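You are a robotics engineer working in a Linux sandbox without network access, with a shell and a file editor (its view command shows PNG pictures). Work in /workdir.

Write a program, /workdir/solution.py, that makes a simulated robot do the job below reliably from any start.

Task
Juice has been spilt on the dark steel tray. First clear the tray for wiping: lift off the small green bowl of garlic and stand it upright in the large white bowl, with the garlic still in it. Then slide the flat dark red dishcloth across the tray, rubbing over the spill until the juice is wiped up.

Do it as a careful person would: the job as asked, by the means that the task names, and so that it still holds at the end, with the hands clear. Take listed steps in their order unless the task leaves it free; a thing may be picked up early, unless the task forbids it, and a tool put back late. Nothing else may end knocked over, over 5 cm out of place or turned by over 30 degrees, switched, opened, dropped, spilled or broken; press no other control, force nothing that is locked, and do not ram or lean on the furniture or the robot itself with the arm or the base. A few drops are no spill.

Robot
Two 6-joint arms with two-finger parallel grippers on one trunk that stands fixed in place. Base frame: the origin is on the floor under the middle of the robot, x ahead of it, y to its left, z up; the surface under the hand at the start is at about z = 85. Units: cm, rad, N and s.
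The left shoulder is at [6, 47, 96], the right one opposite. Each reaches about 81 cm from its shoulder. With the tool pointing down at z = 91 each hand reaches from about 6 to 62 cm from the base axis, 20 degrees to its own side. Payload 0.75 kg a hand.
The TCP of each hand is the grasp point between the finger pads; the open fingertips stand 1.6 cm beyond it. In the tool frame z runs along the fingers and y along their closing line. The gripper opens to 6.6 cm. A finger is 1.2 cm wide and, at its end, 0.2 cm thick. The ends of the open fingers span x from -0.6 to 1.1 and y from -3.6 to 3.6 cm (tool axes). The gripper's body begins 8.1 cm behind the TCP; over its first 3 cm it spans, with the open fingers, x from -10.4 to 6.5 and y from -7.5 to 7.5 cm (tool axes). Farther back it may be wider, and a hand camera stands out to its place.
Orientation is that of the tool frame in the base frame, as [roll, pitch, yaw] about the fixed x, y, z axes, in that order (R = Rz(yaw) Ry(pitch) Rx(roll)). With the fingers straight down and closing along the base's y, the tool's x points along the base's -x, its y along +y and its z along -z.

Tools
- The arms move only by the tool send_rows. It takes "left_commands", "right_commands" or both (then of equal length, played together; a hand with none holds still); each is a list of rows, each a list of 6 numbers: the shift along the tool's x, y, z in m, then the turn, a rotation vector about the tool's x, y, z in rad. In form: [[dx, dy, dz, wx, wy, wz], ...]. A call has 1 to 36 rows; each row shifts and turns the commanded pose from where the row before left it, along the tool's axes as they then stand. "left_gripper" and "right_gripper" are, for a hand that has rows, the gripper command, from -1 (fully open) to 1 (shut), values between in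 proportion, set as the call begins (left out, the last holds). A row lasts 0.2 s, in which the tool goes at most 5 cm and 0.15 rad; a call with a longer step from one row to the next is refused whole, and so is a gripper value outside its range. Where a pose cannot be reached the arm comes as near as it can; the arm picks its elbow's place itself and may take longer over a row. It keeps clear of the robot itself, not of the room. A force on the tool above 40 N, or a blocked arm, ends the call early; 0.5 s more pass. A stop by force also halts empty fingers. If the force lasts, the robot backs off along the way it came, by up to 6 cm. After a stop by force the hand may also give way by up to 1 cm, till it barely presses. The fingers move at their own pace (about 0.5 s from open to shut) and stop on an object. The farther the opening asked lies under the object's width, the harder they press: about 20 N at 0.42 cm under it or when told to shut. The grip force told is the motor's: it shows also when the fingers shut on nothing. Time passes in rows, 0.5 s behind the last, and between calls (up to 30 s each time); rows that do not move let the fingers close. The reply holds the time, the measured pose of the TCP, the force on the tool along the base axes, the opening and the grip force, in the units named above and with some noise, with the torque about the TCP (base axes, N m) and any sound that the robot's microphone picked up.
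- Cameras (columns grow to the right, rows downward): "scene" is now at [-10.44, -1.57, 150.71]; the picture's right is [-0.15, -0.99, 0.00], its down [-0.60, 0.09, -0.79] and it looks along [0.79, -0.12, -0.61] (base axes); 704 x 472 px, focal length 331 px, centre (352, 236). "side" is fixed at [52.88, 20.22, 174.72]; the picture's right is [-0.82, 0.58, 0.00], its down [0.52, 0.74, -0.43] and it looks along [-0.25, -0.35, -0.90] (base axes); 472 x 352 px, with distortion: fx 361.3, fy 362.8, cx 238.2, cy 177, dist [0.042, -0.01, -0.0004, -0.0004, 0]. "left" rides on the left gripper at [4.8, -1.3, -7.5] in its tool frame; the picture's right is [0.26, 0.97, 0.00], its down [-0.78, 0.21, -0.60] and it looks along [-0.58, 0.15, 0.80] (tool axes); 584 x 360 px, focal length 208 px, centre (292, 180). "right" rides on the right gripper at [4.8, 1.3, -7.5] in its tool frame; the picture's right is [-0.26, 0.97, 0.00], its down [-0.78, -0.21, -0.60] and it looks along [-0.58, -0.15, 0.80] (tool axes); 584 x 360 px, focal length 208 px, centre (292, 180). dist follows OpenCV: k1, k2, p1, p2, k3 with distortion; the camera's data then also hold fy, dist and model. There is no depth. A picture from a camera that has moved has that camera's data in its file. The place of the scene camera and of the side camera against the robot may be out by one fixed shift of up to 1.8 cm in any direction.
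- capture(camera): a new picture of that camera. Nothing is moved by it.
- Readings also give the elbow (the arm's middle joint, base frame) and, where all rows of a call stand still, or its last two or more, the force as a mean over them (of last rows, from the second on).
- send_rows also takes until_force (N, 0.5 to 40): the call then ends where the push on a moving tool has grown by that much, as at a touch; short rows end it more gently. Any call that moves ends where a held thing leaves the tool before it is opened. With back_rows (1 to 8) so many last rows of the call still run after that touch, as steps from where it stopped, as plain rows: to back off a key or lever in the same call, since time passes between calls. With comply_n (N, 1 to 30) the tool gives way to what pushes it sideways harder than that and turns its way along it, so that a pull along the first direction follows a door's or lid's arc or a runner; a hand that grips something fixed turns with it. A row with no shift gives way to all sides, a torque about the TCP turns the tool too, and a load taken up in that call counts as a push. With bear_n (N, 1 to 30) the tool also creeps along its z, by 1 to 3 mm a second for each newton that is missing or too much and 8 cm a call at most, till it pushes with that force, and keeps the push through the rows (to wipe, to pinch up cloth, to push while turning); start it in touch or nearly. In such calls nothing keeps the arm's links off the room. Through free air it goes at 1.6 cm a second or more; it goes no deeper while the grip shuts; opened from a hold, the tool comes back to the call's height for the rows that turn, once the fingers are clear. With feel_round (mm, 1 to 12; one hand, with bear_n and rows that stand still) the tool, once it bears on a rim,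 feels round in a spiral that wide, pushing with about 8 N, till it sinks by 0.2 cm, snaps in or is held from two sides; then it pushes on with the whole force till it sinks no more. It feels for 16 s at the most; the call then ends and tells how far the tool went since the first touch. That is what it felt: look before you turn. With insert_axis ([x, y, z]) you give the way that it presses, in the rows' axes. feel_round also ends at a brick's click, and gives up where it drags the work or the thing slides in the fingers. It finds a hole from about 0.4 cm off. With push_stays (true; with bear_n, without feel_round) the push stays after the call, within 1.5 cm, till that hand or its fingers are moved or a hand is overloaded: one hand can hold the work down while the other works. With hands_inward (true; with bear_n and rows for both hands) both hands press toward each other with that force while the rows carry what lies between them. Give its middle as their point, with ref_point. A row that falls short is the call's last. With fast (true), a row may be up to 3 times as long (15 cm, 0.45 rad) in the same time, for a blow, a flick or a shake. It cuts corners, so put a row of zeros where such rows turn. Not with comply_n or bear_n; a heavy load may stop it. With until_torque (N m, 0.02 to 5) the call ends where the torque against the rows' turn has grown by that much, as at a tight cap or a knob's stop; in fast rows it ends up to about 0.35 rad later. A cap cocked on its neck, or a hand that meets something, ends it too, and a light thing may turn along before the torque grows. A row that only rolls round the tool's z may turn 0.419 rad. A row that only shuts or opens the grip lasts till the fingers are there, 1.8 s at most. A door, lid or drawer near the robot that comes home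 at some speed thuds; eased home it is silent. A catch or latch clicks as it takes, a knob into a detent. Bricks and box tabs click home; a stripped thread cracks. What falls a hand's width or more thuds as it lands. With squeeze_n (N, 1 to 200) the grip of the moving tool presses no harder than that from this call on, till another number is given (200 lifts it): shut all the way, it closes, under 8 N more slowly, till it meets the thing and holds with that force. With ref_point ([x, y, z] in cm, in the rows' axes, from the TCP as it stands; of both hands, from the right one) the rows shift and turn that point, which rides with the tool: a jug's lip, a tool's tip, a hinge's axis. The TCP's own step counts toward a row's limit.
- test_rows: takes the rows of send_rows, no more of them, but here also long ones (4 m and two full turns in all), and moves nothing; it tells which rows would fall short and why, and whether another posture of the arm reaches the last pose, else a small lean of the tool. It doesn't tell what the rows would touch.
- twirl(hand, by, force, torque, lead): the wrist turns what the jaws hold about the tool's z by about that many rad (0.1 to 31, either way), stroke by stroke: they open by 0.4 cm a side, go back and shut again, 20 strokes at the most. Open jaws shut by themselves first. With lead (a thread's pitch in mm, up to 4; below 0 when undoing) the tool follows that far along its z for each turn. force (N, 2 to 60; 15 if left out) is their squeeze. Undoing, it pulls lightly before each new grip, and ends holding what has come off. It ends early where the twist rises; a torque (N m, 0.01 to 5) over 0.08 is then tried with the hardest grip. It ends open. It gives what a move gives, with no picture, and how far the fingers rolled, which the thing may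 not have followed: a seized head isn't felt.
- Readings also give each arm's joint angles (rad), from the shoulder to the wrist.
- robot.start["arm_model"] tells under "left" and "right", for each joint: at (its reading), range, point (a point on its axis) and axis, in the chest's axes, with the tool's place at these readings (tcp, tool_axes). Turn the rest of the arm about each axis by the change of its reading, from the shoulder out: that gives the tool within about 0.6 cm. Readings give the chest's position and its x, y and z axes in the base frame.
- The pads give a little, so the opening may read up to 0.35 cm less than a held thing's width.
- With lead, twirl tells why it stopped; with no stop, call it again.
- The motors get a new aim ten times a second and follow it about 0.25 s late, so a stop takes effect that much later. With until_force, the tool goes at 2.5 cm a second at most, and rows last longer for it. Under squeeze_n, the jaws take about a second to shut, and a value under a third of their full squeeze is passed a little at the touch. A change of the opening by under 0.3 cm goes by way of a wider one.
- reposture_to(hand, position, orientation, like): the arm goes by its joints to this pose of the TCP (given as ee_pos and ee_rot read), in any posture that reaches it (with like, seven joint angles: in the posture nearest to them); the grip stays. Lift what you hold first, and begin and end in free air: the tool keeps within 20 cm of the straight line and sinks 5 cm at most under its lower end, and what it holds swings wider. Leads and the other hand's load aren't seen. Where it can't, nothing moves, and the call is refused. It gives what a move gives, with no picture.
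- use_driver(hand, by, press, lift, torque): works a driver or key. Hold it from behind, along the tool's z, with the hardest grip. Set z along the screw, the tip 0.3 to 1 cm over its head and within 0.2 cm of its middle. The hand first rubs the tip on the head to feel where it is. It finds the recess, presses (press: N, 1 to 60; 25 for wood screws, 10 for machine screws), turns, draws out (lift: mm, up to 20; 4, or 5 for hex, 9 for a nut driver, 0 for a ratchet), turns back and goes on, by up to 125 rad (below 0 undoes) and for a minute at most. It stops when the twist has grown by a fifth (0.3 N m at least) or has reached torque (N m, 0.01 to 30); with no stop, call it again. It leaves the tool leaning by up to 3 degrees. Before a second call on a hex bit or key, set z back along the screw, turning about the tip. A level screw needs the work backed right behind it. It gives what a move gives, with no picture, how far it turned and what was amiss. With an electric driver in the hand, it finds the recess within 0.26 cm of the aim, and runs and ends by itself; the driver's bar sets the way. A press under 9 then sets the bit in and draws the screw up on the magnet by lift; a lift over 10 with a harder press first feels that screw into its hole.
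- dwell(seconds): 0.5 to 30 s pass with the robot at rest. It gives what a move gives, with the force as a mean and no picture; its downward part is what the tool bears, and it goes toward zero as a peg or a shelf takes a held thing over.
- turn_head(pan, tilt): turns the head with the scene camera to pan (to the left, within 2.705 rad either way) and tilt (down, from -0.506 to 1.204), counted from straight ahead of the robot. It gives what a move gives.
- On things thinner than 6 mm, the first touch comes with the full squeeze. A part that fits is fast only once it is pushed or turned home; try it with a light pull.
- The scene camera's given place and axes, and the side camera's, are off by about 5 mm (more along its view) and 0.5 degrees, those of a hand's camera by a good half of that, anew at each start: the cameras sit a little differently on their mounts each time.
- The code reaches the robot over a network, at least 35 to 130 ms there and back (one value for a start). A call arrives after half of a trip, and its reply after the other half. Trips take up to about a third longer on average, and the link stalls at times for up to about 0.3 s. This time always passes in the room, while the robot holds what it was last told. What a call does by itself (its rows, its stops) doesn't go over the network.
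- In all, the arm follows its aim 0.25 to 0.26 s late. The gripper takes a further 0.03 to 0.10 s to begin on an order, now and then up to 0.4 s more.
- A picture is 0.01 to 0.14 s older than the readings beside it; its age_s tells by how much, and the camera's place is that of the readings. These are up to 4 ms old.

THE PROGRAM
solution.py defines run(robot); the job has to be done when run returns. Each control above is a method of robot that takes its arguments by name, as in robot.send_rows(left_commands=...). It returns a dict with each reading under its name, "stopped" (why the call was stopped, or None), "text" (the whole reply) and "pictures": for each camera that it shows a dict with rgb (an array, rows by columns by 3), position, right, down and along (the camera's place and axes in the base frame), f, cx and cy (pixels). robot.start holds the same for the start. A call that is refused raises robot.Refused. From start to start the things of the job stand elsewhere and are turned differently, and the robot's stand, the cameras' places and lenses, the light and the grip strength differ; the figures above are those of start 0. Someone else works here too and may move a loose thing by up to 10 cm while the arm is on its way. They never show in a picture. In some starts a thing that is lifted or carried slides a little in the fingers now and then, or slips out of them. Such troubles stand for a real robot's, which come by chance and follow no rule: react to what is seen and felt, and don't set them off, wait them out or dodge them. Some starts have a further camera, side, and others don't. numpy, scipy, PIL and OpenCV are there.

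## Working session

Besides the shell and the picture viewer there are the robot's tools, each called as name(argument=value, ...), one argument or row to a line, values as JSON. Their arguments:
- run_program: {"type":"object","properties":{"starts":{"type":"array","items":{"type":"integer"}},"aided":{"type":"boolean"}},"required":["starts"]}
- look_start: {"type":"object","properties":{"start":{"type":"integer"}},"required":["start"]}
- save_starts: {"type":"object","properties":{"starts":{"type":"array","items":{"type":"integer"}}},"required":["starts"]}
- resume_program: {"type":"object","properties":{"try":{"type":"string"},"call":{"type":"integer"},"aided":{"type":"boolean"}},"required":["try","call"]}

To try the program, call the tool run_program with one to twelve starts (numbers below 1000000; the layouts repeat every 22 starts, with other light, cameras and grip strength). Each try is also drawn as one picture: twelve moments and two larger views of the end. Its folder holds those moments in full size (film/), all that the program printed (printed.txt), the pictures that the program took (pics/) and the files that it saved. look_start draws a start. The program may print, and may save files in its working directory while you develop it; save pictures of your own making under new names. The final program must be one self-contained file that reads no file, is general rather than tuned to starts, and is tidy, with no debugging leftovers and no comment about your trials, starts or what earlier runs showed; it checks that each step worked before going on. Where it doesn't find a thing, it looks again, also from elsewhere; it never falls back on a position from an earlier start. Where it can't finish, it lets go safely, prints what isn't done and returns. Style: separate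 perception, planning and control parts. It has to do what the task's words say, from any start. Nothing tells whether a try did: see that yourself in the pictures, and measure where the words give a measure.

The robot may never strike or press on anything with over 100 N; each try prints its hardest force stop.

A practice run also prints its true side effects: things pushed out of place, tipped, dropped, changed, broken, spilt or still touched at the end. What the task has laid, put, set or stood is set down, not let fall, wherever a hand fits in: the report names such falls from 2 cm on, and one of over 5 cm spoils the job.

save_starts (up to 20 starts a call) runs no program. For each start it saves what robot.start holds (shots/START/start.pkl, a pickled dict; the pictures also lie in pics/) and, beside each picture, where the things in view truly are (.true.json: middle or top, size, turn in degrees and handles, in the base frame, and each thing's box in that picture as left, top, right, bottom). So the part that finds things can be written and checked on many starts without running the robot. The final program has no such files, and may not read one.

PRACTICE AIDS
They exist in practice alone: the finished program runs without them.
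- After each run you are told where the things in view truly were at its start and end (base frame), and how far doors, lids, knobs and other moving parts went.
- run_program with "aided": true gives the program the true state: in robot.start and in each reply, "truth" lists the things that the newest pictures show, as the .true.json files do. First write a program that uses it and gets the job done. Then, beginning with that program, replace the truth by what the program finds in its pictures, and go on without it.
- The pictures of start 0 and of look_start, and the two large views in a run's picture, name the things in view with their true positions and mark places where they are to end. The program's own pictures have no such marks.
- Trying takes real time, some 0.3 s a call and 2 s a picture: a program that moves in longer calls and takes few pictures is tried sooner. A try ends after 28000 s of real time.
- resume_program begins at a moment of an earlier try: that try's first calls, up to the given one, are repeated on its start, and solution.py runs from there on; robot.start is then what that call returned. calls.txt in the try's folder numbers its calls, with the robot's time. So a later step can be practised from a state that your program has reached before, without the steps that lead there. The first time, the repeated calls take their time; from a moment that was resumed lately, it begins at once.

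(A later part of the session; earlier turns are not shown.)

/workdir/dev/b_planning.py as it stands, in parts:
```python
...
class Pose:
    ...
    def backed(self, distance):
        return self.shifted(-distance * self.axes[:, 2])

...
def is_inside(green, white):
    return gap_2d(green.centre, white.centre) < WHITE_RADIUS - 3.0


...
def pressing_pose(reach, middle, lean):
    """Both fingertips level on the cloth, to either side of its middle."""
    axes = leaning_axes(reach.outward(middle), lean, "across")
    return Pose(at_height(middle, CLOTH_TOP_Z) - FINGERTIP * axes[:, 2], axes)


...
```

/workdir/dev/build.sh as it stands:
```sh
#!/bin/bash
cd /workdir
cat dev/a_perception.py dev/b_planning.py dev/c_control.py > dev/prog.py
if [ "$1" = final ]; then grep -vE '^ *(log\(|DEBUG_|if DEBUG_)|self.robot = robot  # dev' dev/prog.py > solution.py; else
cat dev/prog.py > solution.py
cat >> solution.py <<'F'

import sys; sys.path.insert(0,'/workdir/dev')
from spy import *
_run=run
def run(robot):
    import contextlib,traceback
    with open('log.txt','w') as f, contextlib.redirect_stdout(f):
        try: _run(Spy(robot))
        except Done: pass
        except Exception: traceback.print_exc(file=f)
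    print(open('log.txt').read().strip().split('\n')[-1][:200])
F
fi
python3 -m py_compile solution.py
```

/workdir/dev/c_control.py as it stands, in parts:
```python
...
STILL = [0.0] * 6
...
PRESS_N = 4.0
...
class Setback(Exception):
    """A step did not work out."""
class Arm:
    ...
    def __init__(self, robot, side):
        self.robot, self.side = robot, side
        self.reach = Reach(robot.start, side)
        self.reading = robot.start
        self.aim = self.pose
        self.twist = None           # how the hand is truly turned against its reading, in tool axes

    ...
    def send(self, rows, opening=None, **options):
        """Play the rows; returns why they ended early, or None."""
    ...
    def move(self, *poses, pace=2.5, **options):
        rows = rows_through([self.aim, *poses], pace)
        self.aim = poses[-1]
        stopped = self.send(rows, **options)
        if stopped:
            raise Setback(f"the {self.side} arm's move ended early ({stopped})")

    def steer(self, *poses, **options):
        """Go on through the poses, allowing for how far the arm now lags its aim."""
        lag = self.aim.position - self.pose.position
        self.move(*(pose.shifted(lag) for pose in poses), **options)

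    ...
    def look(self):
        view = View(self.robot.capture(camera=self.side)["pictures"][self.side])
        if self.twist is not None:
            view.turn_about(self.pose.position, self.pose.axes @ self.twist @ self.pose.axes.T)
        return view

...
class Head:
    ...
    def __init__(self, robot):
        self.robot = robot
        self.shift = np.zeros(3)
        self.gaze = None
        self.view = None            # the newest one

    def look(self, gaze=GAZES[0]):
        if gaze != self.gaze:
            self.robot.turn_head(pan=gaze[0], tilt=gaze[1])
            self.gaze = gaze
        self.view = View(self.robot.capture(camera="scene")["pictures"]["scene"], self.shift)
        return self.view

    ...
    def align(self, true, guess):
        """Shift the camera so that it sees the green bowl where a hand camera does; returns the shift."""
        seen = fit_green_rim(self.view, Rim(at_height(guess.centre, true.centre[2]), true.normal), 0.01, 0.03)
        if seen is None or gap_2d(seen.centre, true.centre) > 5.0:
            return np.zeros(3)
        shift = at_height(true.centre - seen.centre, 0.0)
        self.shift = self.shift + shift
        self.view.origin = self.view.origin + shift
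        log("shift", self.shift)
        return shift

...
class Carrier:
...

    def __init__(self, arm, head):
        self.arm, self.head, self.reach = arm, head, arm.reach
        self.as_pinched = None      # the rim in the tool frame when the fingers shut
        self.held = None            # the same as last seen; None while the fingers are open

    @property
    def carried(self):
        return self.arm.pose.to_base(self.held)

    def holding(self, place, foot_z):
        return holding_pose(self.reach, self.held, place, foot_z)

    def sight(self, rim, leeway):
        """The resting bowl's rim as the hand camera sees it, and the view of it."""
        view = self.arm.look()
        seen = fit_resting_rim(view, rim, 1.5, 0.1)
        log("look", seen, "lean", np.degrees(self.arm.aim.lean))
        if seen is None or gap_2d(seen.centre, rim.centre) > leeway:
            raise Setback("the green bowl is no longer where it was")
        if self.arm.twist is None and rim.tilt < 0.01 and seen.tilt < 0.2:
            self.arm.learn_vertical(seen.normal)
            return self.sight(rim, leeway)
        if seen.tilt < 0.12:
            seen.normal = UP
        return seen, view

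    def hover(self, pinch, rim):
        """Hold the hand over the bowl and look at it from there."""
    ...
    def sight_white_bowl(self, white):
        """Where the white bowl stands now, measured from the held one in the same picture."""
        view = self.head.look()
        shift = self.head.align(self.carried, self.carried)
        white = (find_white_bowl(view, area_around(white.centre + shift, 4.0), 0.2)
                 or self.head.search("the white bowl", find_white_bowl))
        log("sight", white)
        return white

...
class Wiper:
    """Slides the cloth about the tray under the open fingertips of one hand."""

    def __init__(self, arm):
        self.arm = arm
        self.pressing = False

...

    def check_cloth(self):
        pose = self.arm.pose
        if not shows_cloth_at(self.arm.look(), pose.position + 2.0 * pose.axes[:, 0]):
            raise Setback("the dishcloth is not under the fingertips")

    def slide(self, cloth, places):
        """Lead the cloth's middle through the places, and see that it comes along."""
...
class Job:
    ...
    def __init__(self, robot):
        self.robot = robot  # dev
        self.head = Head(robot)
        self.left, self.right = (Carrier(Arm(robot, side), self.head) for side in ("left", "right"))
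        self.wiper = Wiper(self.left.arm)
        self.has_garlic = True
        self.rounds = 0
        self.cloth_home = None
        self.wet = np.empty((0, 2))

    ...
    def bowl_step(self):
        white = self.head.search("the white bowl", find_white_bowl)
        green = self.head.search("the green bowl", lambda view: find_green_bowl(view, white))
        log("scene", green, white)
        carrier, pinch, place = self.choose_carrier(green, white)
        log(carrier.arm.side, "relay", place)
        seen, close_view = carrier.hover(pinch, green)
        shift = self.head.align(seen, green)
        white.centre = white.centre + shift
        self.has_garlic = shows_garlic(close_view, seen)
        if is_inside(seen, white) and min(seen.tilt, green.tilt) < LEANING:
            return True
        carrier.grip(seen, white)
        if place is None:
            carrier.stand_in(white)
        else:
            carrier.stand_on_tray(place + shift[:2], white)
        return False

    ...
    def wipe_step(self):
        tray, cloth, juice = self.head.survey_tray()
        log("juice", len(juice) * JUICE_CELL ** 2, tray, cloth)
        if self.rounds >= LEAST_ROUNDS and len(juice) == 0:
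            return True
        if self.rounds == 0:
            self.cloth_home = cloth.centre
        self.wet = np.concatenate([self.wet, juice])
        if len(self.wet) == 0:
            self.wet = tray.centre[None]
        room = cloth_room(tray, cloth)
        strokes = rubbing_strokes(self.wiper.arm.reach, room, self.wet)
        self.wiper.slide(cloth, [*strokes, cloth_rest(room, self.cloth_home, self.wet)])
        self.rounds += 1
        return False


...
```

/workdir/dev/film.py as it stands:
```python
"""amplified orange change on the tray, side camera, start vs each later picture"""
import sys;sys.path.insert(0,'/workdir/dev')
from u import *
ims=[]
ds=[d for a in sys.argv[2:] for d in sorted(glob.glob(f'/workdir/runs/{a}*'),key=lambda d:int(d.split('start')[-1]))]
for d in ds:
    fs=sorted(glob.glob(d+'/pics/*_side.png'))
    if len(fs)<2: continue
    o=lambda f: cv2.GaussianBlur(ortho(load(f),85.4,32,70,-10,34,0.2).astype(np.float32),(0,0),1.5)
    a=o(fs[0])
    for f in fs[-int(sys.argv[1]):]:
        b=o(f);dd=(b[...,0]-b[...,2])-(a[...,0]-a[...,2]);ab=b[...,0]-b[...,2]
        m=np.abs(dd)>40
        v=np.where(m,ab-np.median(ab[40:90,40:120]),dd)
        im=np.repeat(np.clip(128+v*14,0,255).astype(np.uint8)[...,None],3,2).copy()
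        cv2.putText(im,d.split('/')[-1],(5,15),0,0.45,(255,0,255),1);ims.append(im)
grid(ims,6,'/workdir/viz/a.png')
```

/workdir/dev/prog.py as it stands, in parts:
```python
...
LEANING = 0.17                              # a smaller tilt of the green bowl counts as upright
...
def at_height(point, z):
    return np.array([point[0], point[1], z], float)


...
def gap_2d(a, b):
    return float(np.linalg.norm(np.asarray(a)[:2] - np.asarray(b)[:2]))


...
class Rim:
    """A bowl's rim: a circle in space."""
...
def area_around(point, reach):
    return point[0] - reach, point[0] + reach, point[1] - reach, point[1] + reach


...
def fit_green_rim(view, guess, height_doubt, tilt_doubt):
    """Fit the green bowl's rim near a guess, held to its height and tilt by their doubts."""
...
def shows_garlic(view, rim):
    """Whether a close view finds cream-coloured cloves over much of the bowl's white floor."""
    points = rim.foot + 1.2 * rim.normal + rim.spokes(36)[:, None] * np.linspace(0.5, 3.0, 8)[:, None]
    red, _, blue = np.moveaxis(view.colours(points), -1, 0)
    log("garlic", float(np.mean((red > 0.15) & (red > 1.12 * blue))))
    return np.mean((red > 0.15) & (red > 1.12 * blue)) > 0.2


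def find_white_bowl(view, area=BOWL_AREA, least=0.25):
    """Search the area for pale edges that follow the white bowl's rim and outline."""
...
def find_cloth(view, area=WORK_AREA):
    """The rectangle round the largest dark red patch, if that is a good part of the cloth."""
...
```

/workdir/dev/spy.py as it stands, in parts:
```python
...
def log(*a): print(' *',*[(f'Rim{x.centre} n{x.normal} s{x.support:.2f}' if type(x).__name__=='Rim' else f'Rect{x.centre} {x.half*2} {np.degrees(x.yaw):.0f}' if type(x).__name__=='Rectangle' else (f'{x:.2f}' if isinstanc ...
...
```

run_program(
  starts=[102,106,112,113,118],
  aided=true,
)

```text
start 102: the program ran to its end; ended at 201 s after 118 calls; force stops 0; side effects: none; picture: runs/020_start102/film.png
truly, at the start (base frame, cm): green bowl middle [56.5, 5.1, 88.0], turned -90.0 degrees; mince bowl top [39.1, -24.7, 85.7], turned 32.0 degrees; dark red dishcloth middle [41.7, 1.8, 86.0], its own corners [[35.6, 8.2, 85.7], [35.5, -4.2, 85.7], [36.0, -4.5, 86.3], [35.9, 8.0, 86.3]], 52% lying open; large white bowl middle [39.1, -24.7, 89.3], turned 32.0 degrees; cooker power key middle [35.3, 36.4, 91.0], slid to -0.0 (shut 0.0, open 0.2); dark steel tray middle [50.5, 13.1, 85.8], turned -90.0 degrees; cooker more key middle [35.3, 39.7, 91.0], slid to -0.0 (shut 0.0, open 0.2); chopper cord middle [57.8, 22.8, 95.5]; cooker less key middle [35.3, 42.8, 91.0], slid to -0.0 (shut 0.0, open 0.2); brown bowl middle [29.5, -50.5, 87.6], turned -90.0 degrees
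truly, at the end (base frame, cm): green bowl middle [40.2, -23.9, 88.3], turned -110.0 degrees; mince bowl top [39.1, -24.7, 85.7], turned 32.0 degrees; dark red dishcloth middle [42.4, 3.3, 85.9], its own corners [[36.3, 9.6, 85.7], [36.3, -2.9, 85.7], [36.8, -3.1, 86.3], [36.6, 9.4, 86.3]], 54% lying open; cooker more key middle [35.3, 39.7, 91.0], slid to -0.0 (shut 0.0, open 0.2); cooker power key middle [35.3, 36.4, 91.0], slid to -0.0 (shut 0.0, open 0.2); cooker less key middle [35.3, 42.8, 91.0], slid to -0.0 (shut 0.0, open 0.2); brown bowl middle [29.5, -50.5, 87.6], turned -90.0 degrees; large white bowl middle [39.1, -24.7, 89.3], turned 32.0 degrees; steel stock pot middle [55.5, 47.4, 100.5], turned -90.0 degrees; teal chopper lid middle [33.1, 73.1, 99.2], turned -66.0 degrees; soup spoon middle [36.0, -62.0, 85.9], turned -2.0 degrees; black induction cooker middle [50.7, 47.3, 88.0], turned -90.0 degrees; steel chopper bowl middle [33.1, 73.1, 91.6], turned -66.0 degrees; chopper cord middle [57.8, 22.8, 95.5]
truly, parts that move: cooker power key slides from 0 (shut) to 2 (open) mm: -0 at the start, -0 to -0 on the way, -0 at the end; cooker more key slides from 0 (shut) to 2 (open) mm: -0 at the start, -0 to -0 on the way, -0 at the end; cooker less key slides from 0 (shut) to 2 (open) mm: -0 at the start, -0 to -0 on the way, -0 at the end; top right drawer unit drawer slides from 0 (shut) to 495 (open) mm: 0 at the start, 0 to 0 on the way, 0 at the end; top left drawer unit drawer slides from 0 (shut) to 495 (open) mm: 0 at the start, 0 to 0 on the way, 0 at the end
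The bowl stands in the white one and the tray is wiped.

start 106: the program ran to its end; ended at 156 s after 83 calls; force stops 0; side effects: none; picture: runs/020_start106/film.png
truly, at the start (base frame, cm): green bowl middle [56.5, 5.1, 88.0], turned -90.0 degrees; mince bowl top [32.5, -26.6, 85.7], turned 178.0 degrees; dark red dishcloth middle [41.7, 1.8, 86.0], its own corners [[35.6, 8.3, 85.7], [35.5, -4.2, 85.7], [36.0, -4.5, 86.3], [35.9, 8.0, 86.3]], 52% lying open; crescent key middle [31.8, 72.4, 117.3], slid to -0.0 (shut 0.0, open 0.3); round middle key middle [33.1, 73.1, 117.3], slid to -0.0 (shut 0.0, open 0.3); pulse key middle [34.4, 73.8, 117.3], slid to -0.0 (shut 0.0, open 0.3); teal chopper motor middle [31.2, 72.1, 108.3], turned -152.0 degrees; teal chopper lid middle [33.1, 73.1, 99.2], turned -66.0 degrees; large white bowl middle [32.5, -26.6, 89.3], turned 178.0 degrees; steel chopper bowl middle [33.1, 73.1, 91.6], turned -66.0 degrees; white chopper spindle middle [33.1, 73.1, 93.1], turned -90.0 degrees; cooker less key middle [35.3, 42.8, 91.0], slid to -0.0 (shut 0.0, open 0.2); cooker more key middle [35.3, 39.7, 91.0], slid to -0.0 (shut 0.0, open 0.2); steel stock pot middle [55.5, 47.4, 100.5], turned -90.0 degrees; dark steel tray middle [50.5, 13.1, 85.8], turned -90.0 degrees; cooker power key middle [35.3, 36.4, 91.0], slid to -0.0 (shut 0.0, open 0.2)
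truly, at the end (base frame, cm): green bowl middle [33.1, -25.5, 88.3], turned -98.0 degrees; mince bowl top [32.5, -26.6, 85.7], turned 178.0 degrees; dark red dishcloth middle [44.0, 4.8, 86.0], its own corners [[36.1, 8.9, 85.7], [40.2, -2.9, 85.7], [40.8, -2.9, 86.3], [36.5, 8.5, 86.3]], 54% lying open; cooker more key middle [35.3, 39.7, 91.0], slid to -0.0 (shut 0.0, open 0.2); cooker power key middle [35.3, 36.4, 91.0], slid to -0.0 (shut 0.0, open 0.2); cooker less key middle [35.3, 42.8, 91.0], slid to -0.0 (shut 0.0, open 0.2); brown bowl middle [29.5, -50.5, 87.6], turned -90.0 degrees; large white bowl middle [32.5, -26.6, 89.3], turned 178.0 degrees; steel stock pot middle [55.5, 47.4, 100.5], turned -90.0 degrees; soup spoon middle [36.0, -62.0, 85.9], turned -2.0 degrees; black induction cooker middle [50.7, 47.3, 88.0], turned -90.0 degrees; steel chopper bowl middle [33.1, 73.1, 91.6], turned -66.0 degrees; chopper cord middle [57.8, 22.8, 95.5]
truly, parts that move: crescent key slides from 0 (shut) to 3 (open) mm: -0 at the start, -0 to -0 on the way, -0 at the end; round middle key slides from 0 (shut) to 3 (open) mm: -0 at the start, -0 to -0 on the way, -0 at the end; pulse key slides from 0 (shut) to 3 (open) mm: -0 at the start, -0 to -0 on the way, -0 at the end; cooker less key slides from 0 (shut) to 2 (open) mm: -0 at the start, -0 to -0 on the way, -0 at the end; cooker more key slides from 0 (shut) to 2 (open) mm: -0 at the start, -0 to -0 on the way, -0 at the end; cooker power key slides from 0 (shut) to 2 (open) mm: -0 at the start, -0 to -0 on the way, -0 at the end; top right drawer unit drawer slides from 0 (shut) to 495 (open) mm: 0 at the start, 0 to 0 on the way, 0 at the end; left middle cupboard door turns from 0 (shut) to 108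 (open) degrees: 0 at the start, 0 to 0 on the way, 0 at the end
The bowl stands in the white one and the tray is wiped.

start 112: the program ran to its end; ended at 152 s after 82 calls; force stops 0; side effects: none; picture: runs/020_start112/film.png
truly, at the start (base frame, cm): green bowl middle [56.5, 5.1, 88.0], turned -90.0 degrees; mince bowl top [28.4, -28.3, 85.7], turned 98.0 degrees; dark red dishcloth middle [41.7, 1.8, 86.0], its own corners [[35.6, 8.2, 85.7], [35.5, -4.2, 85.7], [36.0, -4.5, 86.3], [35.9, 8.0, 86.3]], 52% lying open; large white bowl middle [28.4, -28.3, 89.3], turned 98.0 degrees; cooker power key middle [35.3, 36.4, 91.0], slid to -0.0 (shut 0.0, open 0.2); dark steel tray middle [50.5, 13.1, 85.8], turned -90.0 degrees; cooker more key middle [35.3, 39.7, 91.0], slid to -0.0 (shut 0.0, open 0.2); chopper cord middle [57.8, 22.8, 95.5]; cooker less key middle [35.3, 42.8, 91.0], slid to -0.0 (shut 0.0, open 0.2)
truly, at the end (base frame, cm): green bowl middle [28.9, -26.8, 88.3], turned -100.0 degrees; mince bowl top [28.4, -28.3, 85.7], turned 98.0 degrees; dark red dishcloth middle [43.0, 2.7, 85.9], its own corners [[37.2, 9.3, 85.7], [36.6, -3.2, 85.7], [37.1, -3.4, 86.3], [37.4, 9.0, 86.3]], 53% lying open; cooker more key middle [35.3, 39.7, 91.0], slid to -0.0 (shut 0.0, open 0.2); cooker less key middle [35.3, 42.8, 91.0], slid to -0.0 (shut 0.0, open 0.2); cooker power key middle [35.3, 36.4, 91.0], slid to -0.0 (shut 0.0, open 0.2); large white bowl middle [28.4, -28.3, 89.3], turned 98.0 degrees; brown bowl middle [29.5, -50.5, 87.6], turned -90.0 degrees; steel stock pot middle [55.5, 47.4, 100.5], turned -90.0 degrees; teal chopper lid middle [33.1, 73.1, 99.2], turned -66.0 degrees; black induction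 cooker middle [50.7, 47.3, 88.0], turned -90.0 degrees; soup spoon middle [36.0, -62.0, 85.9], turned -2.0 degrees; steel chopper bowl middle [33.1, 73.1, 91.6], turned -66.0 degrees; chopper cord middle [57.8, 22.8, 95.5]
truly, parts that move: cooker power key slides from 0 (shut) to 2 (open) mm: -0 at the start, -0 to -0 on the way, -0 at the end; cooker more key slides from 0 (shut) to 2 (open) mm: -0 at the start, -0 to -0 on the way, -0 at the end; cooker less key slides from 0 (shut) to 2 (open) mm: -0 at the start, -0 to -0 on the way, -0 at the end; top right drawer unit drawer slides from 0 (shut) to 495 (open) mm: 0 at the start, 0 to 0 on the way, 0 at the end; left middle cupboard door turns from 0 (shut) to 108 (open) degrees: 0 at the start, 0 to 0 on the way, 0 at the end; top left drawer unit drawer slides from 0 (shut) to 495 (open) mm: 0 at the start, 0 to 0 on the way, 0 at the end
The bowl stands in the white one and the tray is wiped.

start 113: the program ran to its end; ended at 158 s after 82 calls; force stops 0; side effects: none; picture: runs/020_start113/film.png
truly, at the start (base frame, cm): green bowl middle [56.5, 0.1, 88.0], turned -90.0 degrees; mince bowl top [49.3, -30.3, 85.7], turned -80.0 degrees; dark red dishcloth middle [41.7, -3.2, 86.0], its own corners [[35.6, 3.2, 85.7], [35.5, -9.2, 85.7], [36.0, -9.5, 86.3], [35.9, 3.0, 86.3]], 52% lying open; cooker power key middle [35.3, 31.4, 91.0], slid to -0.0 (shut 0.0, open 0.2); large white bowl middle [49.3, -30.3, 89.3], turned -80.0 degrees; cooker more key middle [35.3, 34.7, 91.0], slid to -0.0 (shut 0.0, open 0.2); dark steel tray middle [50.5, 8.1, 85.8], turned -90.0 degrees; cooker less key middle [35.3, 37.8, 91.0], slid to -0.0 (shut 0.0, open 0.2); chopper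 cord middle [57.8, 17.8, 95.5]; brown bowl middle [29.5, -55.5, 87.6], turned -90.0 degrees; steel stock pot middle [55.5, 42.4, 100.5], turned -90.0 degrees; black induction cooker middle [50.7, 42.3, 88.0], turned -90.0 degrees
truly, at the end (base frame, cm): green bowl middle [50.3, -29.7, 88.3], turned -112.0 degrees; mince bowl top [49.3, -30.3, 85.7], turned -80.0 degrees; dark red dishcloth middle [43.0, -2.1, 85.9], its own corners [[37.1, 4.5, 85.7], [36.7, -8.0, 85.7], [37.2, -8.3, 86.3], [37.4, 4.2, 86.3]], 53% lying open; cooker less key middle [35.3, 37.8, 91.0], slid to -0.0 (shut 0.0, open 0.2); cooker more key middle [35.3, 34.7, 91.0], slid to -0.0 (shut 0.0, open 0.2); cooker power key middle [35.3, 31.4, 91.0], slid to -0.0 (shut 0.0, open 0.2); teal chopper motor middle [31.2, 67.1, 108.3], turned -152.0 degrees; brown bowl middle [29.5, -55.5, 87.6], turned -90.0 degrees; teal chopper lid middle [33.1, 68.1, 99.2], turned -66.0 degrees; steel stock pot middle [55.5, 42.4, 100.5], turned -90.0 degrees; steel chopper bowl middle [33.1, 68.1, 91.6], turned -66.0 degrees; white chopper spindle middle [33.1, 68.1, 93.1], turned -90.0 degrees; large white bowl middle [49.3, -30.3, 89.3], turned -80.0 degrees; black induction cooker middle [50.7, 42.3, 88.0], turned -90.0 degrees; soup spoon middle [36.0, -67.0, 85.9], turned -2.0 degrees
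truly, parts that move: cooker power key slides from 0 (shut) to 2 (open) mm: -0 at the start, -0 to -0 on the way, -0 at the end; cooker more key slides from 0 (shut) to 2 (open) mm: -0 at the start, -0 to -0 on the way, -0 at the end; cooker less key slides from 0 (shut) to 2 (open) mm: -0 at the start, -0 to -0 on the way, -0 at the end; crescent key slides from 0 (shut) to 3 (open) mm: -0 at the start, -0 to -0 on the way, -0 at the end; pulse key slides from 0 (shut) to 3 (open) mm: -0 at the start, -0 to -0 on the way, -0 at the end; top right drawer unit drawer slides from 0 (shut) to 495 (open) mm: 0 at the start, 0 to 0 on the way, 0 at the end; top left drawer unit drawer slides from 0 (shut) to 495 (open) mm: 0 at the start, 0 to 0 on the way, 0 at the end
The bowl stands in the white one and the tray is wiped.

start 118: the program ran to its end; ended at 194 s after 115 calls; force stops 0; side effects: none; picture: runs/020_start118/film.png
truly, at the start (base frame, cm): green bowl middle [61.5, 5.1, 88.0], turned -90.0 degrees; mince bowl top [47.8, -28.1, 85.7], turned 113.0 degrees; dark red dishcloth middle [46.7, 1.8, 86.0], its own corners [[40.6, 8.3, 85.7], [40.5, -4.2, 85.7], [41.0, -4.5, 86.3], [40.9, 8.0, 86.3]], 52% lying open; large white bowl middle [47.8, -28.1, 89.3], turned 113.0 degrees; cooker power key middle [40.3, 36.4, 91.0], slid to -0.0 (shut 0.0, open 0.2); cooker more key middle [40.3, 39.7, 91.0], slid to -0.0 (shut 0.0, open 0.2); dark steel tray middle [55.5, 13.1, 85.8], turned -90.0 degrees; cooker less key middle [40.3, 42.8, 91.0], slid to -0.0 (shut 0.0, open 0.2); chopper cord middle [62.8, 22.8, 95.5]; brown bowl middle [34.5, -50.5, 87.6], turned -90.0 degrees
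truly, at the end (base frame, cm): green bowl middle [50.0, -27.7, 88.3], turned -97.0 degrees; mince bowl top [47.8, -28.1, 85.7], turned 113.0 degrees; dark red dishcloth middle [48.2, 2.9, 85.9], its own corners [[42.2, 9.5, 85.7], [41.8, -3.0, 85.7], [42.3, -3.2, 86.3], [42.5, 9.2, 86.3]], 53% lying open; cooker more key middle [40.3, 39.7, 91.0], slid to -0.0 (shut 0.0, open 0.2); cooker less key middle [40.3, 42.8, 91.0], slid to -0.0 (shut 0.0, open 0.2); cooker power key middle [40.3, 36.4, 91.0], slid to -0.0 (shut 0.0, open 0.2); brown bowl middle [34.5, -50.5, 87.6], turned -90.0 degrees; large white bowl middle [47.8, -28.1, 89.3], turned 113.0 degrees; teal chopper lid middle [38.1, 73.1, 99.2], turned -66.0 degrees; soup spoon middle [41.0, -62.0, 85.9], turned -2.0 degrees; steel stock pot middle [60.5, 47.4, 100.5], turned -90.0 degrees; steel chopper bowl middle [38.1, 73.1, 91.6], turned -66.0 degrees; black induction cooker middle [55.7, 47.3, 88.0], turned -90.0 degrees
truly, parts that move: cooker power key slides from 0 (shut) to 2 (open) mm: -0 at the start, -0 to -0 on the way, -0 at the end; cooker more key slides from 0 (shut) to 2 (open) mm: -0 at the start, -0 to -0 on the way, -0 at the end; cooker less key slides from 0 (shut) to 2 (open) mm: -0 at the start, -0 to -0 on the way, -0 at the end; top right drawer unit drawer slides from 0 (shut) to 495 (open) mm: 0 at the start, 0 to 0 on the way, 0 at the end; second right drawer unit drawer slides from 0 (shut) to 495 (open) mm: 0 at the start, 0 to 0 on the way, 0 at the end; top left drawer unit drawer slides from 0 (shut) to 495 (open) mm: 0 at the start, 0 to 0 on the way, 0 at the end
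The bowl stands in the white one and the tray is wiped.
```

```bash
cd /workdir; for d in runs/020*; do echo $d $(grep -E "afresh|juice" $d/log.txt | cut -c1-16 | tr '\n' ';'); done; python3 dev/film.py 2 020 018_start17 018_start8
```

```text
runs/020_start102 __pycache__ dev pics runs shots solution.py start0 viz juice 42.50 R; __pycache__ dev pics runs shots solution.py start0 viz juice 0.00 Re; __pycache__ dev pics runs shots solution.py start0 viz juice 0.00 Re;
runs/020_start106 __pycache__ dev pics runs shots solution.py start0 viz juice 39.56 R; __pycache__ dev pics runs shots solution.py start0 viz juice 0.00 Re; __pycache__ dev pics runs shots solution.py start0 viz juice 0.00 Re;
runs/020_start112 __pycache__ dev pics runs shots solution.py start0 viz juice 36.94 R; __pycache__ dev pics runs shots solution.py start0 viz juice 0.00 Re; __pycache__ dev pics runs shots solution.py start0 viz juice 0.00 Re;
runs/020_start113 __pycache__ dev pics runs shots solution.py start0 viz juice 38.31 R; __pycache__ dev pics runs shots solution.py start0 viz juice 0.00 Re; __pycache__ dev pics runs shots solution.py start0 viz juice 0.00 Re;
runs/020_start118 __pycache__ dev pics runs shots solution.py start0 viz juice 40.69 R; __pycache__ dev pics runs shots solution.py start0 viz juice 0.00 Re; __pycache__ dev pics runs shots solution.py start0 viz juice 0.00 Re;
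```

View /workdir/viz/a.png

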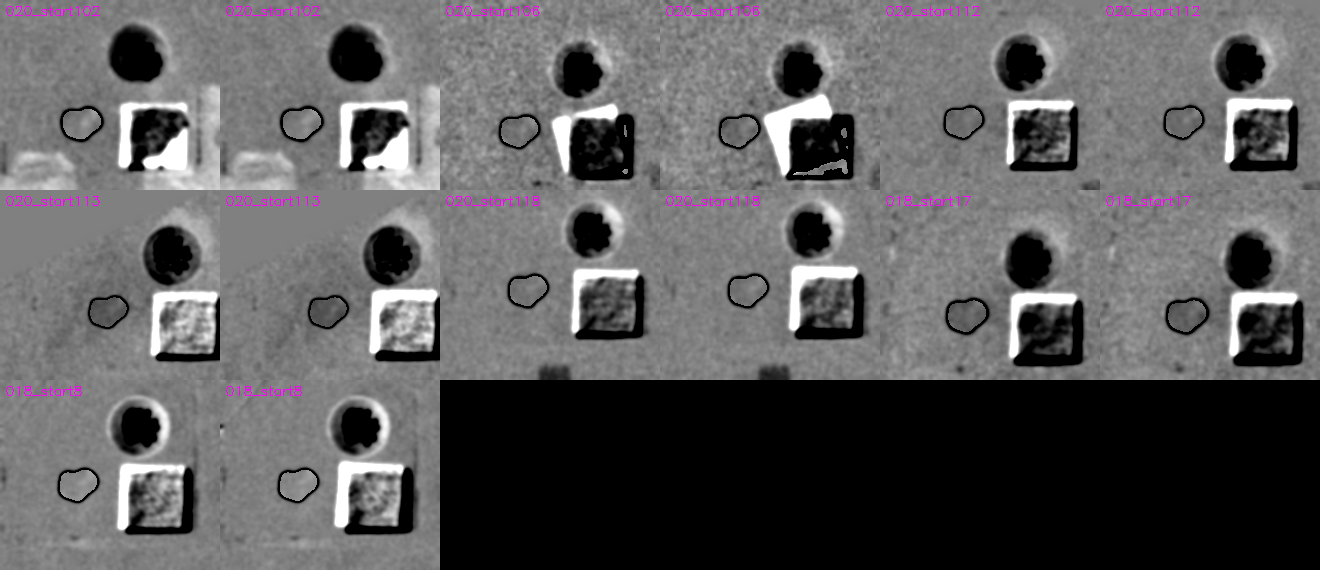

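```bash
cd /workdir; python3 - <<'E'
p='dev/c_control.py';s=open(p).read()
def sub(old,new):
    global s
    assert s.count(old)==1,old
    s=s.replace(old,new)
sub('''        """Shift the camera so that it sees the green bowl where a hand camera does; returns the shift."""
        seen = fit_green_rim(self.view, Rim(at_height(guess.centre, true.centre[2]), true.normal), 0.01, 0.03)
''','''        """Look, and shift the camera to see the green bowl where a hand camera does; returns the shift."""
        guess = Rim(at_height(guess.centre, true.centre[2]), true.normal)
        seen = fit_green_rim(self.look(), guess, 0.01, 0.03)
        log("align", seen)
''')
sub('''        view = self.head.look()
        shift = self.head.align(self.carried, self.carried)
        white = (find_white_bowl(view, area_around(white.centre + shift, 4.0), 0.2)
''','''        shift = self.head.align(self.carried, self.carried)
        white = (find_white_bowl(self.head.view, area_around(white.centre + shift, 4.0), 0.2)
''')
sub('''        shift = self.head.align(seen, green)
        white.centre = white.centre + shift
        self.has_garlic = shows_garlic(close_view, seen)
        if is_inside(seen, white) and min(seen.tilt, green.tilt) < LEANING:
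            return True
''','''        self.has_garlic = shows_garlic(close_view, seen)
        if is_inside(green, white) and min(seen.tilt, green.tilt) < LEANING:
            return True
        shift = self.head.align(seen, green)
        white.centre = white.centre + shift
''')
old=s[s.index('    def __init__(self, arm):\n        self.arm = arm\n        self.pressing'):s.index('    def check_cloth')]
sub(old,'''    def __init__(self, arm, head):
        self.arm, self.head = arm, head
        self.pressing = False

    def hover(self, middle, lean, height, leeway):
        """Hold the hand over the cloth; returns its middle as the hand camera sees it."""
        press = pressing_pose(self.arm.reach, middle, lean)
        self.arm.move(press.backed(height + 3.0), press.backed(height), opening=5.0, pace=3.5)
        seen = find_cloth(self.arm.look(), area_around(middle, 22.0))
        log("cloth", seen)
        if seen is None or gap_2d(seen.centre, middle) > leeway:
            raise Setback("the dishcloth is no longer where it was")
        return seen.centre

    def press(self, cloth, lean):
        """Come down by sight on the cloth's middle."""
        middle = self.hover(cloth.centre, lean, 11.0, 6.0)
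        again = find_cloth(self.head.look())
        log("again", again and gap_2d(again.centre, cloth.centre), "hand", gap_2d(middle, cloth.centre))
        if again is not None and gap_2d(again.centre, cloth.centre) > 2.0:
            raise Setback("the dishcloth has been moved")
        middle = self.hover(middle, lean, 5.0, 2.0)
        self.arm.steer(pressing_pose(self.arm.reach, middle, lean).backed(1.5), pace=1.0)
        self.pressing = True
        self.arm.send([STILL] * 10, bear_n=PRESS_N)

''')
sub('Wiper(self.left.arm)','Wiper(self.left.arm, self.head)')
sub('''        self.wiper.slide(cloth, [*strokes,''','''        if self.rounds % 2:
            strokes = strokes[::-1]         # going the same way back also turns the cloth back
        self.wiper.slide(cloth, [*strokes,''')
open(p,'w').write(s)
E
dev/build.sh
```

```text
(no output)
```

run_program(
  starts=[106,120,121,131],
  aided=true,
)

```text
start 106: the program ran to its end; ended at 161 s after 87 calls; force stops 0; side effects: none; picture: runs/021_start106/film.png
truly, at the start (base frame, cm): green bowl middle [56.5, 5.1, 88.0], turned -90.0 degrees; mince bowl top [32.5, -26.6, 85.7], turned 178.0 degrees; dark red dishcloth middle [41.7, 1.8, 86.0], its own corners [[35.6, 8.3, 85.7], [35.5, -4.2, 85.7], [36.0, -4.5, 86.3], [35.9, 8.0, 86.3]], 52% lying open; crescent key middle [31.8, 72.4, 117.3], slid to -0.0 (shut 0.0, open 0.3); round middle key middle [33.1, 73.1, 117.3], slid to -0.0 (shut 0.0, open 0.3); pulse key middle [34.4, 73.8, 117.3], slid to -0.0 (shut 0.0, open 0.3); teal chopper motor middle [31.2, 72.1, 108.3], turned -152.0 degrees; teal chopper lid middle [33.1, 73.1, 99.2], turned -66.0 degrees; large white bowl middle [32.5, -26.6, 89.3], turned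 178.0 degrees; steel chopper bowl middle [33.1, 73.1, 91.6], turned -66.0 degrees; white chopper spindle middle [33.1, 73.1, 93.1], turned -90.0 degrees; cooker less key middle [35.3, 42.8, 91.0], slid to -0.0 (shut 0.0, open 0.2); cooker more key middle [35.3, 39.7, 91.0], slid to -0.0 (shut 0.0, open 0.2); steel stock pot middle [55.5, 47.4, 100.5], turned -90.0 degrees; dark steel tray middle [50.5, 13.1, 85.8], turned -90.0 degrees; cooker power key middle [35.3, 36.4, 91.0], slid to -0.0 (shut 0.0, open 0.2)
truly, at the end (base frame, cm): green bowl middle [33.2, -25.4, 88.3], turned -97.0 degrees; mince bowl top [32.5, -26.6, 85.7], turned 178.0 degrees; dark red dishcloth middle [42.9, 4.5, 85.9], its own corners [[35.1, 8.8, 85.7], [38.9, -3.1, 85.7], [39.5, -3.1, 86.3], [35.5, 8.4, 86.3]], 54% lying open; cooker more key middle [35.3, 39.7, 91.0], slid to -0.0 (shut 0.0, open 0.2); cooker power key middle [35.3, 36.4, 91.0], slid to -0.0 (shut 0.0, open 0.2); cooker less key middle [35.3, 42.8, 91.0], slid to -0.0 (shut 0.0, open 0.2); brown bowl middle [29.5, -50.5, 87.6], turned -90.0 degrees; large white bowl middle [32.5, -26.6, 89.3], turned 178.0 degrees; steel stock pot middle [55.5, 47.4, 100.5], turned -90.0 degrees; soup spoon middle [36.0, -62.0, 85.9], turned -2.0 degrees; black induction cooker middle [50.7, 47.3, 88.0], turned -90.0 degrees; steel chopper bowl middle [33.1, 73.1, 91.6], turned -66.0 degrees; chopper cord middle [57.8, 22.8, 95.5]
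truly, parts that move: crescent key slides from 0 (shut) to 3 (open) mm: -0 at the start, -0 to -0 on the way, -0 at the end; round middle key slides from 0 (shut) to 3 (open) mm: -0 at the start, -0 to -0 on the way, -0 at the end; pulse key slides from 0 (shut) to 3 (open) mm: -0 at the start, -0 to -0 on the way, -0 at the end; cooker less key slides from 0 (shut) to 2 (open) mm: -0 at the start, -0 to -0 on the way, -0 at the end; cooker more key slides from 0 (shut) to 2 (open) mm: -0 at the start, -0 to -0 on the way, -0 at the end; cooker power key slides from 0 (shut) to 2 (open) mm: -0 at the start, -0 to -0 on the way, -0 at the end; top right drawer unit drawer slides from 0 (shut) to 495 (open) mm: 0 at the start, 0 to 0 on the way, 0 at the end; left middle cupboard door turns from 0 (shut) to 108 (open) degrees: 0 at the start, 0 to 0 on the way, 0 at the end
The bowl stands in the white one and the tray is wiped.

start 120: the program ran to its end; ended at 201 s after 119 calls; force stops 0; side effects: none; picture: runs/021_start120/film.png
truly, at the start (base frame, cm): green bowl middle [56.5, 5.1, 88.0], turned -90.0 degrees; mince bowl top [49.3, -19.9, 85.7], turned -175.0 degrees; dark red dishcloth middle [41.7, 1.8, 86.0], its own corners [[35.6, 8.2, 85.7], [35.5, -4.2, 85.7], [36.0, -4.5, 86.3], [35.9, 8.0, 86.3]], 52% lying open; cooker power key middle [35.3, 36.4, 91.0], slid to -0.0 (shut 0.0, open 0.2); cooker more key middle [35.3, 39.7, 91.0], slid to -0.0 (shut 0.0, open 0.2); dark steel tray middle [50.5, 13.1, 85.8], turned -90.0 degrees; large white bowl middle [49.3, -19.9, 89.3], turned -175.0 degrees; chopper cord middle [57.8, 22.8, 95.5]; cooker less key middle [35.3, 42.8, 91.0], slid to -0.0 (shut 0.0, open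 0.2)
truly, at the end (base frame, cm): green bowl middle [50.8, -19.3, 88.3], turned -85.0 degrees; mince bowl top [49.3, -19.9, 85.7], turned -175.0 degrees; dark red dishcloth middle [43.1, 3.2, 85.9], its own corners [[37.1, 9.8, 85.7], [36.7, -2.7, 85.7], [37.3, -2.9, 86.3], [37.4, 9.5, 86.3]], 54% lying open; cooker more key middle [35.3, 39.7, 91.0], slid to -0.0 (shut 0.0, open 0.2); cooker less key middle [35.3, 42.8, 91.0], slid to -0.0 (shut 0.0, open 0.2); cooker power key middle [35.3, 36.4, 91.0], slid to -0.0 (shut 0.0, open 0.2); brown bowl middle [29.5, -50.5, 87.6], turned -90.0 degrees; teal chopper motor middle [31.2, 72.1, 108.3], turned -152.0 degrees; steel stock pot middle [55.5, 47.4, 100.5], turned -90.0 degrees; teal chopper lid middle [33.1, 73.1, 99.2], turned -66.0 degrees; black induction cooker middle [50.7, 47.3, 88.0], turned -90.0 degrees; soup spoon middle [36.0, -62.0, 85.9], turned -2.0 degrees; steel chopper bowl middle [33.1, 73.1, 91.6], turned -66.0 degrees; large white bowl middle [49.3, -19.9, 89.3], turned -175.0 degrees; white chopper spindle middle [33.1, 73.1, 93.1], turned -90.0 degrees; chopper cord middle [57.8, 22.8, 95.5]
truly, parts that move: cooker power key slides from 0 (shut) to 2 (open) mm: -0 at the start, -0 to -0 on the way, -0 at the end; cooker more key slides from 0 (shut) to 2 (open) mm: -0 at the start, -0 to -0 on the way, -0 at the end; cooker less key slides from 0 (shut) to 2 (open) mm: -0 at the start, -0 to -0 on the way, -0 at the end; top right drawer unit drawer slides from 0 (shut) to 495 (open) mm: 0 at the start, 0 to 0 on the way, 0 at the end; top left drawer unit drawer slides from 0 (shut) to 495 (open) mm: 0 at the start, 0 to 0 on the way, 0 at the end
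The bowl stands in the white one and the tray is wiped.

start 121: the program ran to its end; ended at 195 s after 121 calls; force stops 0; side effects: none; picture: runs/021_start121/film.png
truly, at the start (base frame, cm): green bowl middle [61.5, 5.1, 88.0], turned -90.0 degrees; mince bowl top [54.1, -26.6, 85.7], turned -156.0 degrees; dark red dishcloth middle [46.7, 1.8, 86.0], its own corners [[40.6, 8.3, 85.7], [40.5, -4.2, 85.7], [41.0, -4.5, 86.3], [40.9, 8.0, 86.3]], 52% lying open; cooker power key middle [40.3, 36.4, 91.0], slid to -0.0 (shut 0.0, open 0.2); cooker more key middle [40.3, 39.7, 91.0], slid to -0.0 (shut 0.0, open 0.2); large white bowl middle [54.1, -26.6, 89.3], turned -156.0 degrees; dark steel tray middle [55.5, 13.1, 85.8], turned -90.0 degrees; cooker less key middle [40.3, 42.8, 91.0], slid to -0.0 (shut 0.0, open 0.2); chopper cord middle [62.8, 22.8, 95.5]
truly, at the end (base frame, cm): green bowl middle [56.3, -25.9, 88.3], turned -115.0 degrees; mince bowl top [54.1, -26.6, 85.7], turned -156.0 degrees; dark red dishcloth middle [47.8, 3.1, 85.9], its own corners [[41.9, 9.6, 85.7], [41.5, -2.9, 85.7], [42.0, -3.1, 86.3], [42.2, 9.3, 86.3]], 54% lying open; cooker more key middle [40.3, 39.7, 91.0], slid to -0.0 (shut 0.0, open 0.2); cooker less key middle [40.3, 42.8, 91.0], slid to -0.0 (shut 0.0, open 0.2); cooker power key middle [40.3, 36.4, 91.0], slid to -0.0 (shut 0.0, open 0.2); brown bowl middle [34.5, -50.5, 87.6], turned -90.0 degrees; teal chopper lid middle [38.1, 73.1, 99.2], turned -66.0 degrees; soup spoon middle [41.0, -62.0, 85.9], turned -2.0 degrees; steel stock pot middle [60.5, 47.4, 100.5], turned -90.0 degrees; steel chopper bowl middle [38.1, 73.1, 91.6], turned -66.0 degrees; black induction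 cooker middle [55.7, 47.3, 88.0], turned -90.0 degrees; large white bowl middle [54.1, -26.6, 89.3], turned -156.0 degrees
truly, parts that move: cooker power key slides from 0 (shut) to 2 (open) mm: -0 at the start, -0 to -0 on the way, -0 at the end; cooker more key slides from 0 (shut) to 2 (open) mm: -0 at the start, -0 to -0 on the way, -0 at the end; cooker less key slides from 0 (shut) to 2 (open) mm: -0 at the start, -0 to -0 on the way, -0 at the end; top right drawer unit drawer slides from 0 (shut) to 495 (open) mm: 0 at the start, 0 to 0 on the way, 0 at the end; second right drawer unit drawer slides from 0 (shut) to 495 (open) mm: 0 at the start, 0 to 0 on the way, 0 at the end; left middle cupboard door turns from 0 (shut) to 108 (open) degrees: 0 at the start, 0 to 0 on the way, 0 at the end; top left drawer unit drawer slides from 0 (shut) to 495 (open) mm: 0 at the start, 0 to 0 on the way, 0 at the end
The bowl stands in the white one and the tray is wiped.

start 131: the program ran to its end; ended at 155 s after 86 calls; force stops 0; side effects: none; picture: runs/021_start131/film.png
truly, at the start (base frame, cm): green bowl middle [56.5, 0.1, 88.0], turned -90.0 degrees; mince bowl top [44.0, -27.2, 85.7], turned -139.0 degrees; dark red dishcloth middle [41.7, -3.2, 86.0], its own corners [[35.6, 3.2, 85.7], [35.5, -9.2, 85.7], [36.0, -9.5, 86.3], [35.9, 3.0, 86.3]], 52% lying open; crescent key middle [31.5, 67.6, 117.3], slid to -0.0 (shut 0.0, open 0.3); round middle key middle [32.9, 68.1, 117.3], slid to -0.0 (shut 0.0, open 0.3); pulse key middle [34.3, 68.5, 117.3], slid to -0.0 (shut 0.0, open 0.3); teal chopper motor middle [30.8, 67.4, 108.3], turned -162.0 degrees; teal chopper lid middle [33.0, 68.1, 99.2], turned -67.0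 degrees; steel chopper bowl middle [33.1, 68.1, 91.6], turned -66.0 degrees; white chopper spindle middle [33.0, 68.0, 93.1], turned -90.0 degrees; large white bowl middle [44.0, -27.2, 89.3], turned -139.0 degrees; cooker less key middle [35.3, 37.8, 91.0], slid to -0.0 (shut 0.0, open 0.2); steel stock pot middle [55.5, 42.4, 100.5], turned -90.0 degrees; cooker more key middle [35.3, 34.7, 91.0], slid to -0.0 (shut 0.0, open 0.2); dark steel tray middle [50.5, 8.1, 85.8], turned -90.0 degrees; cooker power key middle [35.3, 31.4, 91.0], slid to -0.0 (shut 0.0, open 0.2)
truly, at the end (base frame, cm): green bowl middle [44.2, -26.3, 88.3], turned -108.0 degrees; mince bowl top [44.0, -27.2, 85.7], turned -139.0 degrees; dark red dishcloth middle [43.1, -1.6, 85.9], its own corners [[37.3, 5.0, 85.7], [36.8, -7.5, 85.7], [37.3, -7.7, 86.3], [37.5, 4.6, 86.3]], 54% lying open; cooker less key middle [35.3, 37.8, 91.0], slid to -0.0 (shut 0.0, open 0.2); cooker more key middle [35.3, 34.7, 91.0], slid to -0.0 (shut 0.0, open 0.2); cooker power key middle [35.3, 31.4, 91.0], slid to -0.0 (shut 0.0, open 0.2); crescent key middle [31.5, 67.6, 117.3], slid to -0.0 (shut 0.0, open 0.3); round middle key middle [32.9, 68.1, 117.3], slid to -0.0 (shut 0.0, open 0.3); brown bowl middle [29.5, -55.5, 87.6], turned -90.0 degrees; teal chopper motor middle [30.8, 67.4, 108.3], turned -162.0 degrees; pulse key middle [34.3, 68.5, 117.3], slid to -0.0 (shut 0.0, open 0.3); teal chopper lid middle [33.0, 68.1, 99.2], turned -67.0 degrees; large white bowl middle [44.0, -27.2, 89.3], turned -139.0 degrees; steel stock pot middle [55.5, 42.4, 100.5], turned -90.0 degrees; steel chopper bowl middle [33.1, 68.1, 91.6], turned -66.0 degrees; white chopper spindle middle [33.0, 68.0,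 93.1], turned -90.0 degrees
truly, parts that move: crescent key slides from 0 (shut) to 3 (open) mm: -0 at the start, -0 to -0 on the way, -0 at the end; round middle key slides from 0 (shut) to 3 (open) mm: -0 at the start, -0 to -0 on the way, -0 at the end; pulse key slides from 0 (shut) to 3 (open) mm: -0 at the start, -0 to -0 on the way, -0 at the end; cooker less key slides from 0 (shut) to 2 (open) mm: -0 at the start, -0 to -0 on the way, -0 at the end; cooker more key slides from 0 (shut) to 2 (open) mm: -0 at the start, -0 to -0 on the way, -0 at the end; cooker power key slides from 0 (shut) to 2 (open) mm: -0 at the start, -0 to -0 on the way, -0 at the end; top right drawer unit drawer slides from 0 (shut) to 495 (open) mm: 0 at the start, 0 to 0 on the way, 0 at the end; left middle cupboard door turns from 0 (shut) to 108 (open) degrees: 0 at the start, 0 to 0 on the way, 0 at the end
The bowl stands in the white one and the tray is wiped.
```

```bash
cd /workdir; for d in runs/021*; do echo "$d"; grep -E "afresh|again|align|shift|relay" $d/log.txt | cut -c4-62 | tr '\n' ';'; echo; done; grep -E "cloth Rect|pressing|capture left C|^[0-9]+ l " runs/021_start106/log.txt | tail -34 | cut -c1-120 | head -18
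```

```text
runs/021_start106
right relay None;align Rim[56.39  5.95 90.53] n[-0.    0.01  1.  ] s0.65;shift [ 0.23 -1.24  0.  ];align Rim[52.23 -0.65 96.5 ] n[ 0.01 -0.01  1.  ] s0.29;shift [ 0.09 -0.9   0.  ];align Rim[ 33.18 -26.66 101.87] n[0.05 0.01 1.  ] s0.41;shift [ 0.06 -0.37  0.  ];right relay None;again 0.10 hand 0.96;again 0.05 hand 1.12;
runs/021_start120
left relay [55.37  1.4 ];align Rim[58.31  5.86 90.55] n[0.01 0.   1.  ] s0.64;shift [-1.89 -1.25  0.  ];right relay None;align Rim[52.22 -0.04 91.32] n[0.01 0.01 1.  ] s0.68;shift [-0.92 -0.25  0.  ];align Rim[51.99  0.21 94.97] n[ 0.03 -0.01  1.  ] s0.45;shift [-1.76 -0.19  0.  ];align Rim[ 49.22 -18.8  100.32] n[0.09 0.02 1.  ] s0.54;shift [-1.18 -0.07  0.  ];right relay None;again 0.00 hand 0.50;again 0.06 hand 0.84;
runs/021_start121
left relay [58.97  3.5 ];align Rim[62.24  8.04 90.53] n[0. 0. 1.] s0.53;shift [-0.59 -2.57  0.  ];right relay None;align Rim[57.56  0.72 90.69] n[ 0.01 -0.02  1.  ] s0.70;shift [-0.76 -2.35  0.  ];align Rim[53.58 -2.21 94.87] n[ 0.04 -0.    1.  ] s0.37;shift [-0.88 -2.1   0.  ];align Rim[ 54.33 -26.06 100.43] n[ 0.1  -0.    0.99] s0.31;shift [-0.62 -2.14  0.  ];right relay None;again 0.10 hand 1.10;again 0.10 hand 0.98;
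runs/021_start131
right relay None;align Rim[59.82 -0.67 90.07] n[-0.03  0.    1.  ] s0.68;shift [-2.7  -0.12  0.  ];align Rim[54.81 -3.07 93.77] n[-0.01  0.01  1.  ] s0.38;shift [-3.1 -0.1  0. ];align Rim[ 43.69 -28.74 100.65] n[0.06 0.02 1.  ] s0.43;shift [-2.66  0.79  0.  ];right relay None;again 0.14 hand 0.95;again 0.08 hand 1.02;
51 l 4 t 60.5 [40.16, 3.28, 88.82] F [-12.4, 15.3, 0.4] w 4.99 0.1 q4 1.255 
52 l 10 t 63.1 [40.79, 2.48, 87.85] F [-9.4, 11.0, 9.5] w 4.99 0.1 q4 1.243 
 * pressing [40.79  2.48 87.85] 15.00
53 capture left C[42.1, 1.1, 85.9] tilt None yaw None
54 l 13 t 66.5 [41.84, 20.62, 87.84] F [9.5, -10.4, 13.1] w 5.02 0.2 q4 1.866 
55 capture left C[43.2, 19.2, 85.9] tilt None yaw None
56 l 36 t 74.5 [42.72, 14.83, 87.88] F [-11.4, 10.3, 7.1] w 4.99 0.0 q4 1.658 
57 l 36 t 82.3 [46.63, 21.28, 87.89] F [13.7, -9.4, 14.2] w 4.99 0.2 q4 1.703 
58 l 36 t 90.1 [44.47, 20.27, 87.9] F [-12.0, 8.9, 7.8] w 4.99 0.1 q4 1.747 
59 l 36 t 98.0 [44.6, 10.48, 87.87] F [-9.8, 13.9, 7.0] w 4.96 0.0 q4 1.442 
60 l 5 t 99.6 [42.12, 3.67, 87.84] F [-9.8, 15.4, 7.0] w 4.96 0.0 q4 1.255 
61 capture left C[43.2, 3.0, 85.9] tilt None yaw None
62 l 7 t 101.8 [40.11, 5.44, 93.06] F [1.2, -0.4, -8.1] w 4.99 0.1 q4 1.241 
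63 l 6 t 103.7 [39.74, 5.79, 100.07] F [1.1, 0.5, -8.6] w 4.99 0.1 q4 1.091 
64 l 13 t 107.0 [21.25, 38.84, 114.79] F [7.5, -5.2, 8.2] w 4.99 0.1 q4 1.782 
67 l 13 t 111.3 [39.92, 5.75, 100.41] F [0.8, 0.3, 6.6] w 4.99 0.1 q4 1.14 
 * cloth Rect[40.85  3.46] [12.56 13.22] 11
70 l 2 t 112.7 [39.91, 4.44, 94.59] F [2.8, -2.0, 5.3] w 4.99 0.0 q4 1.236 
```

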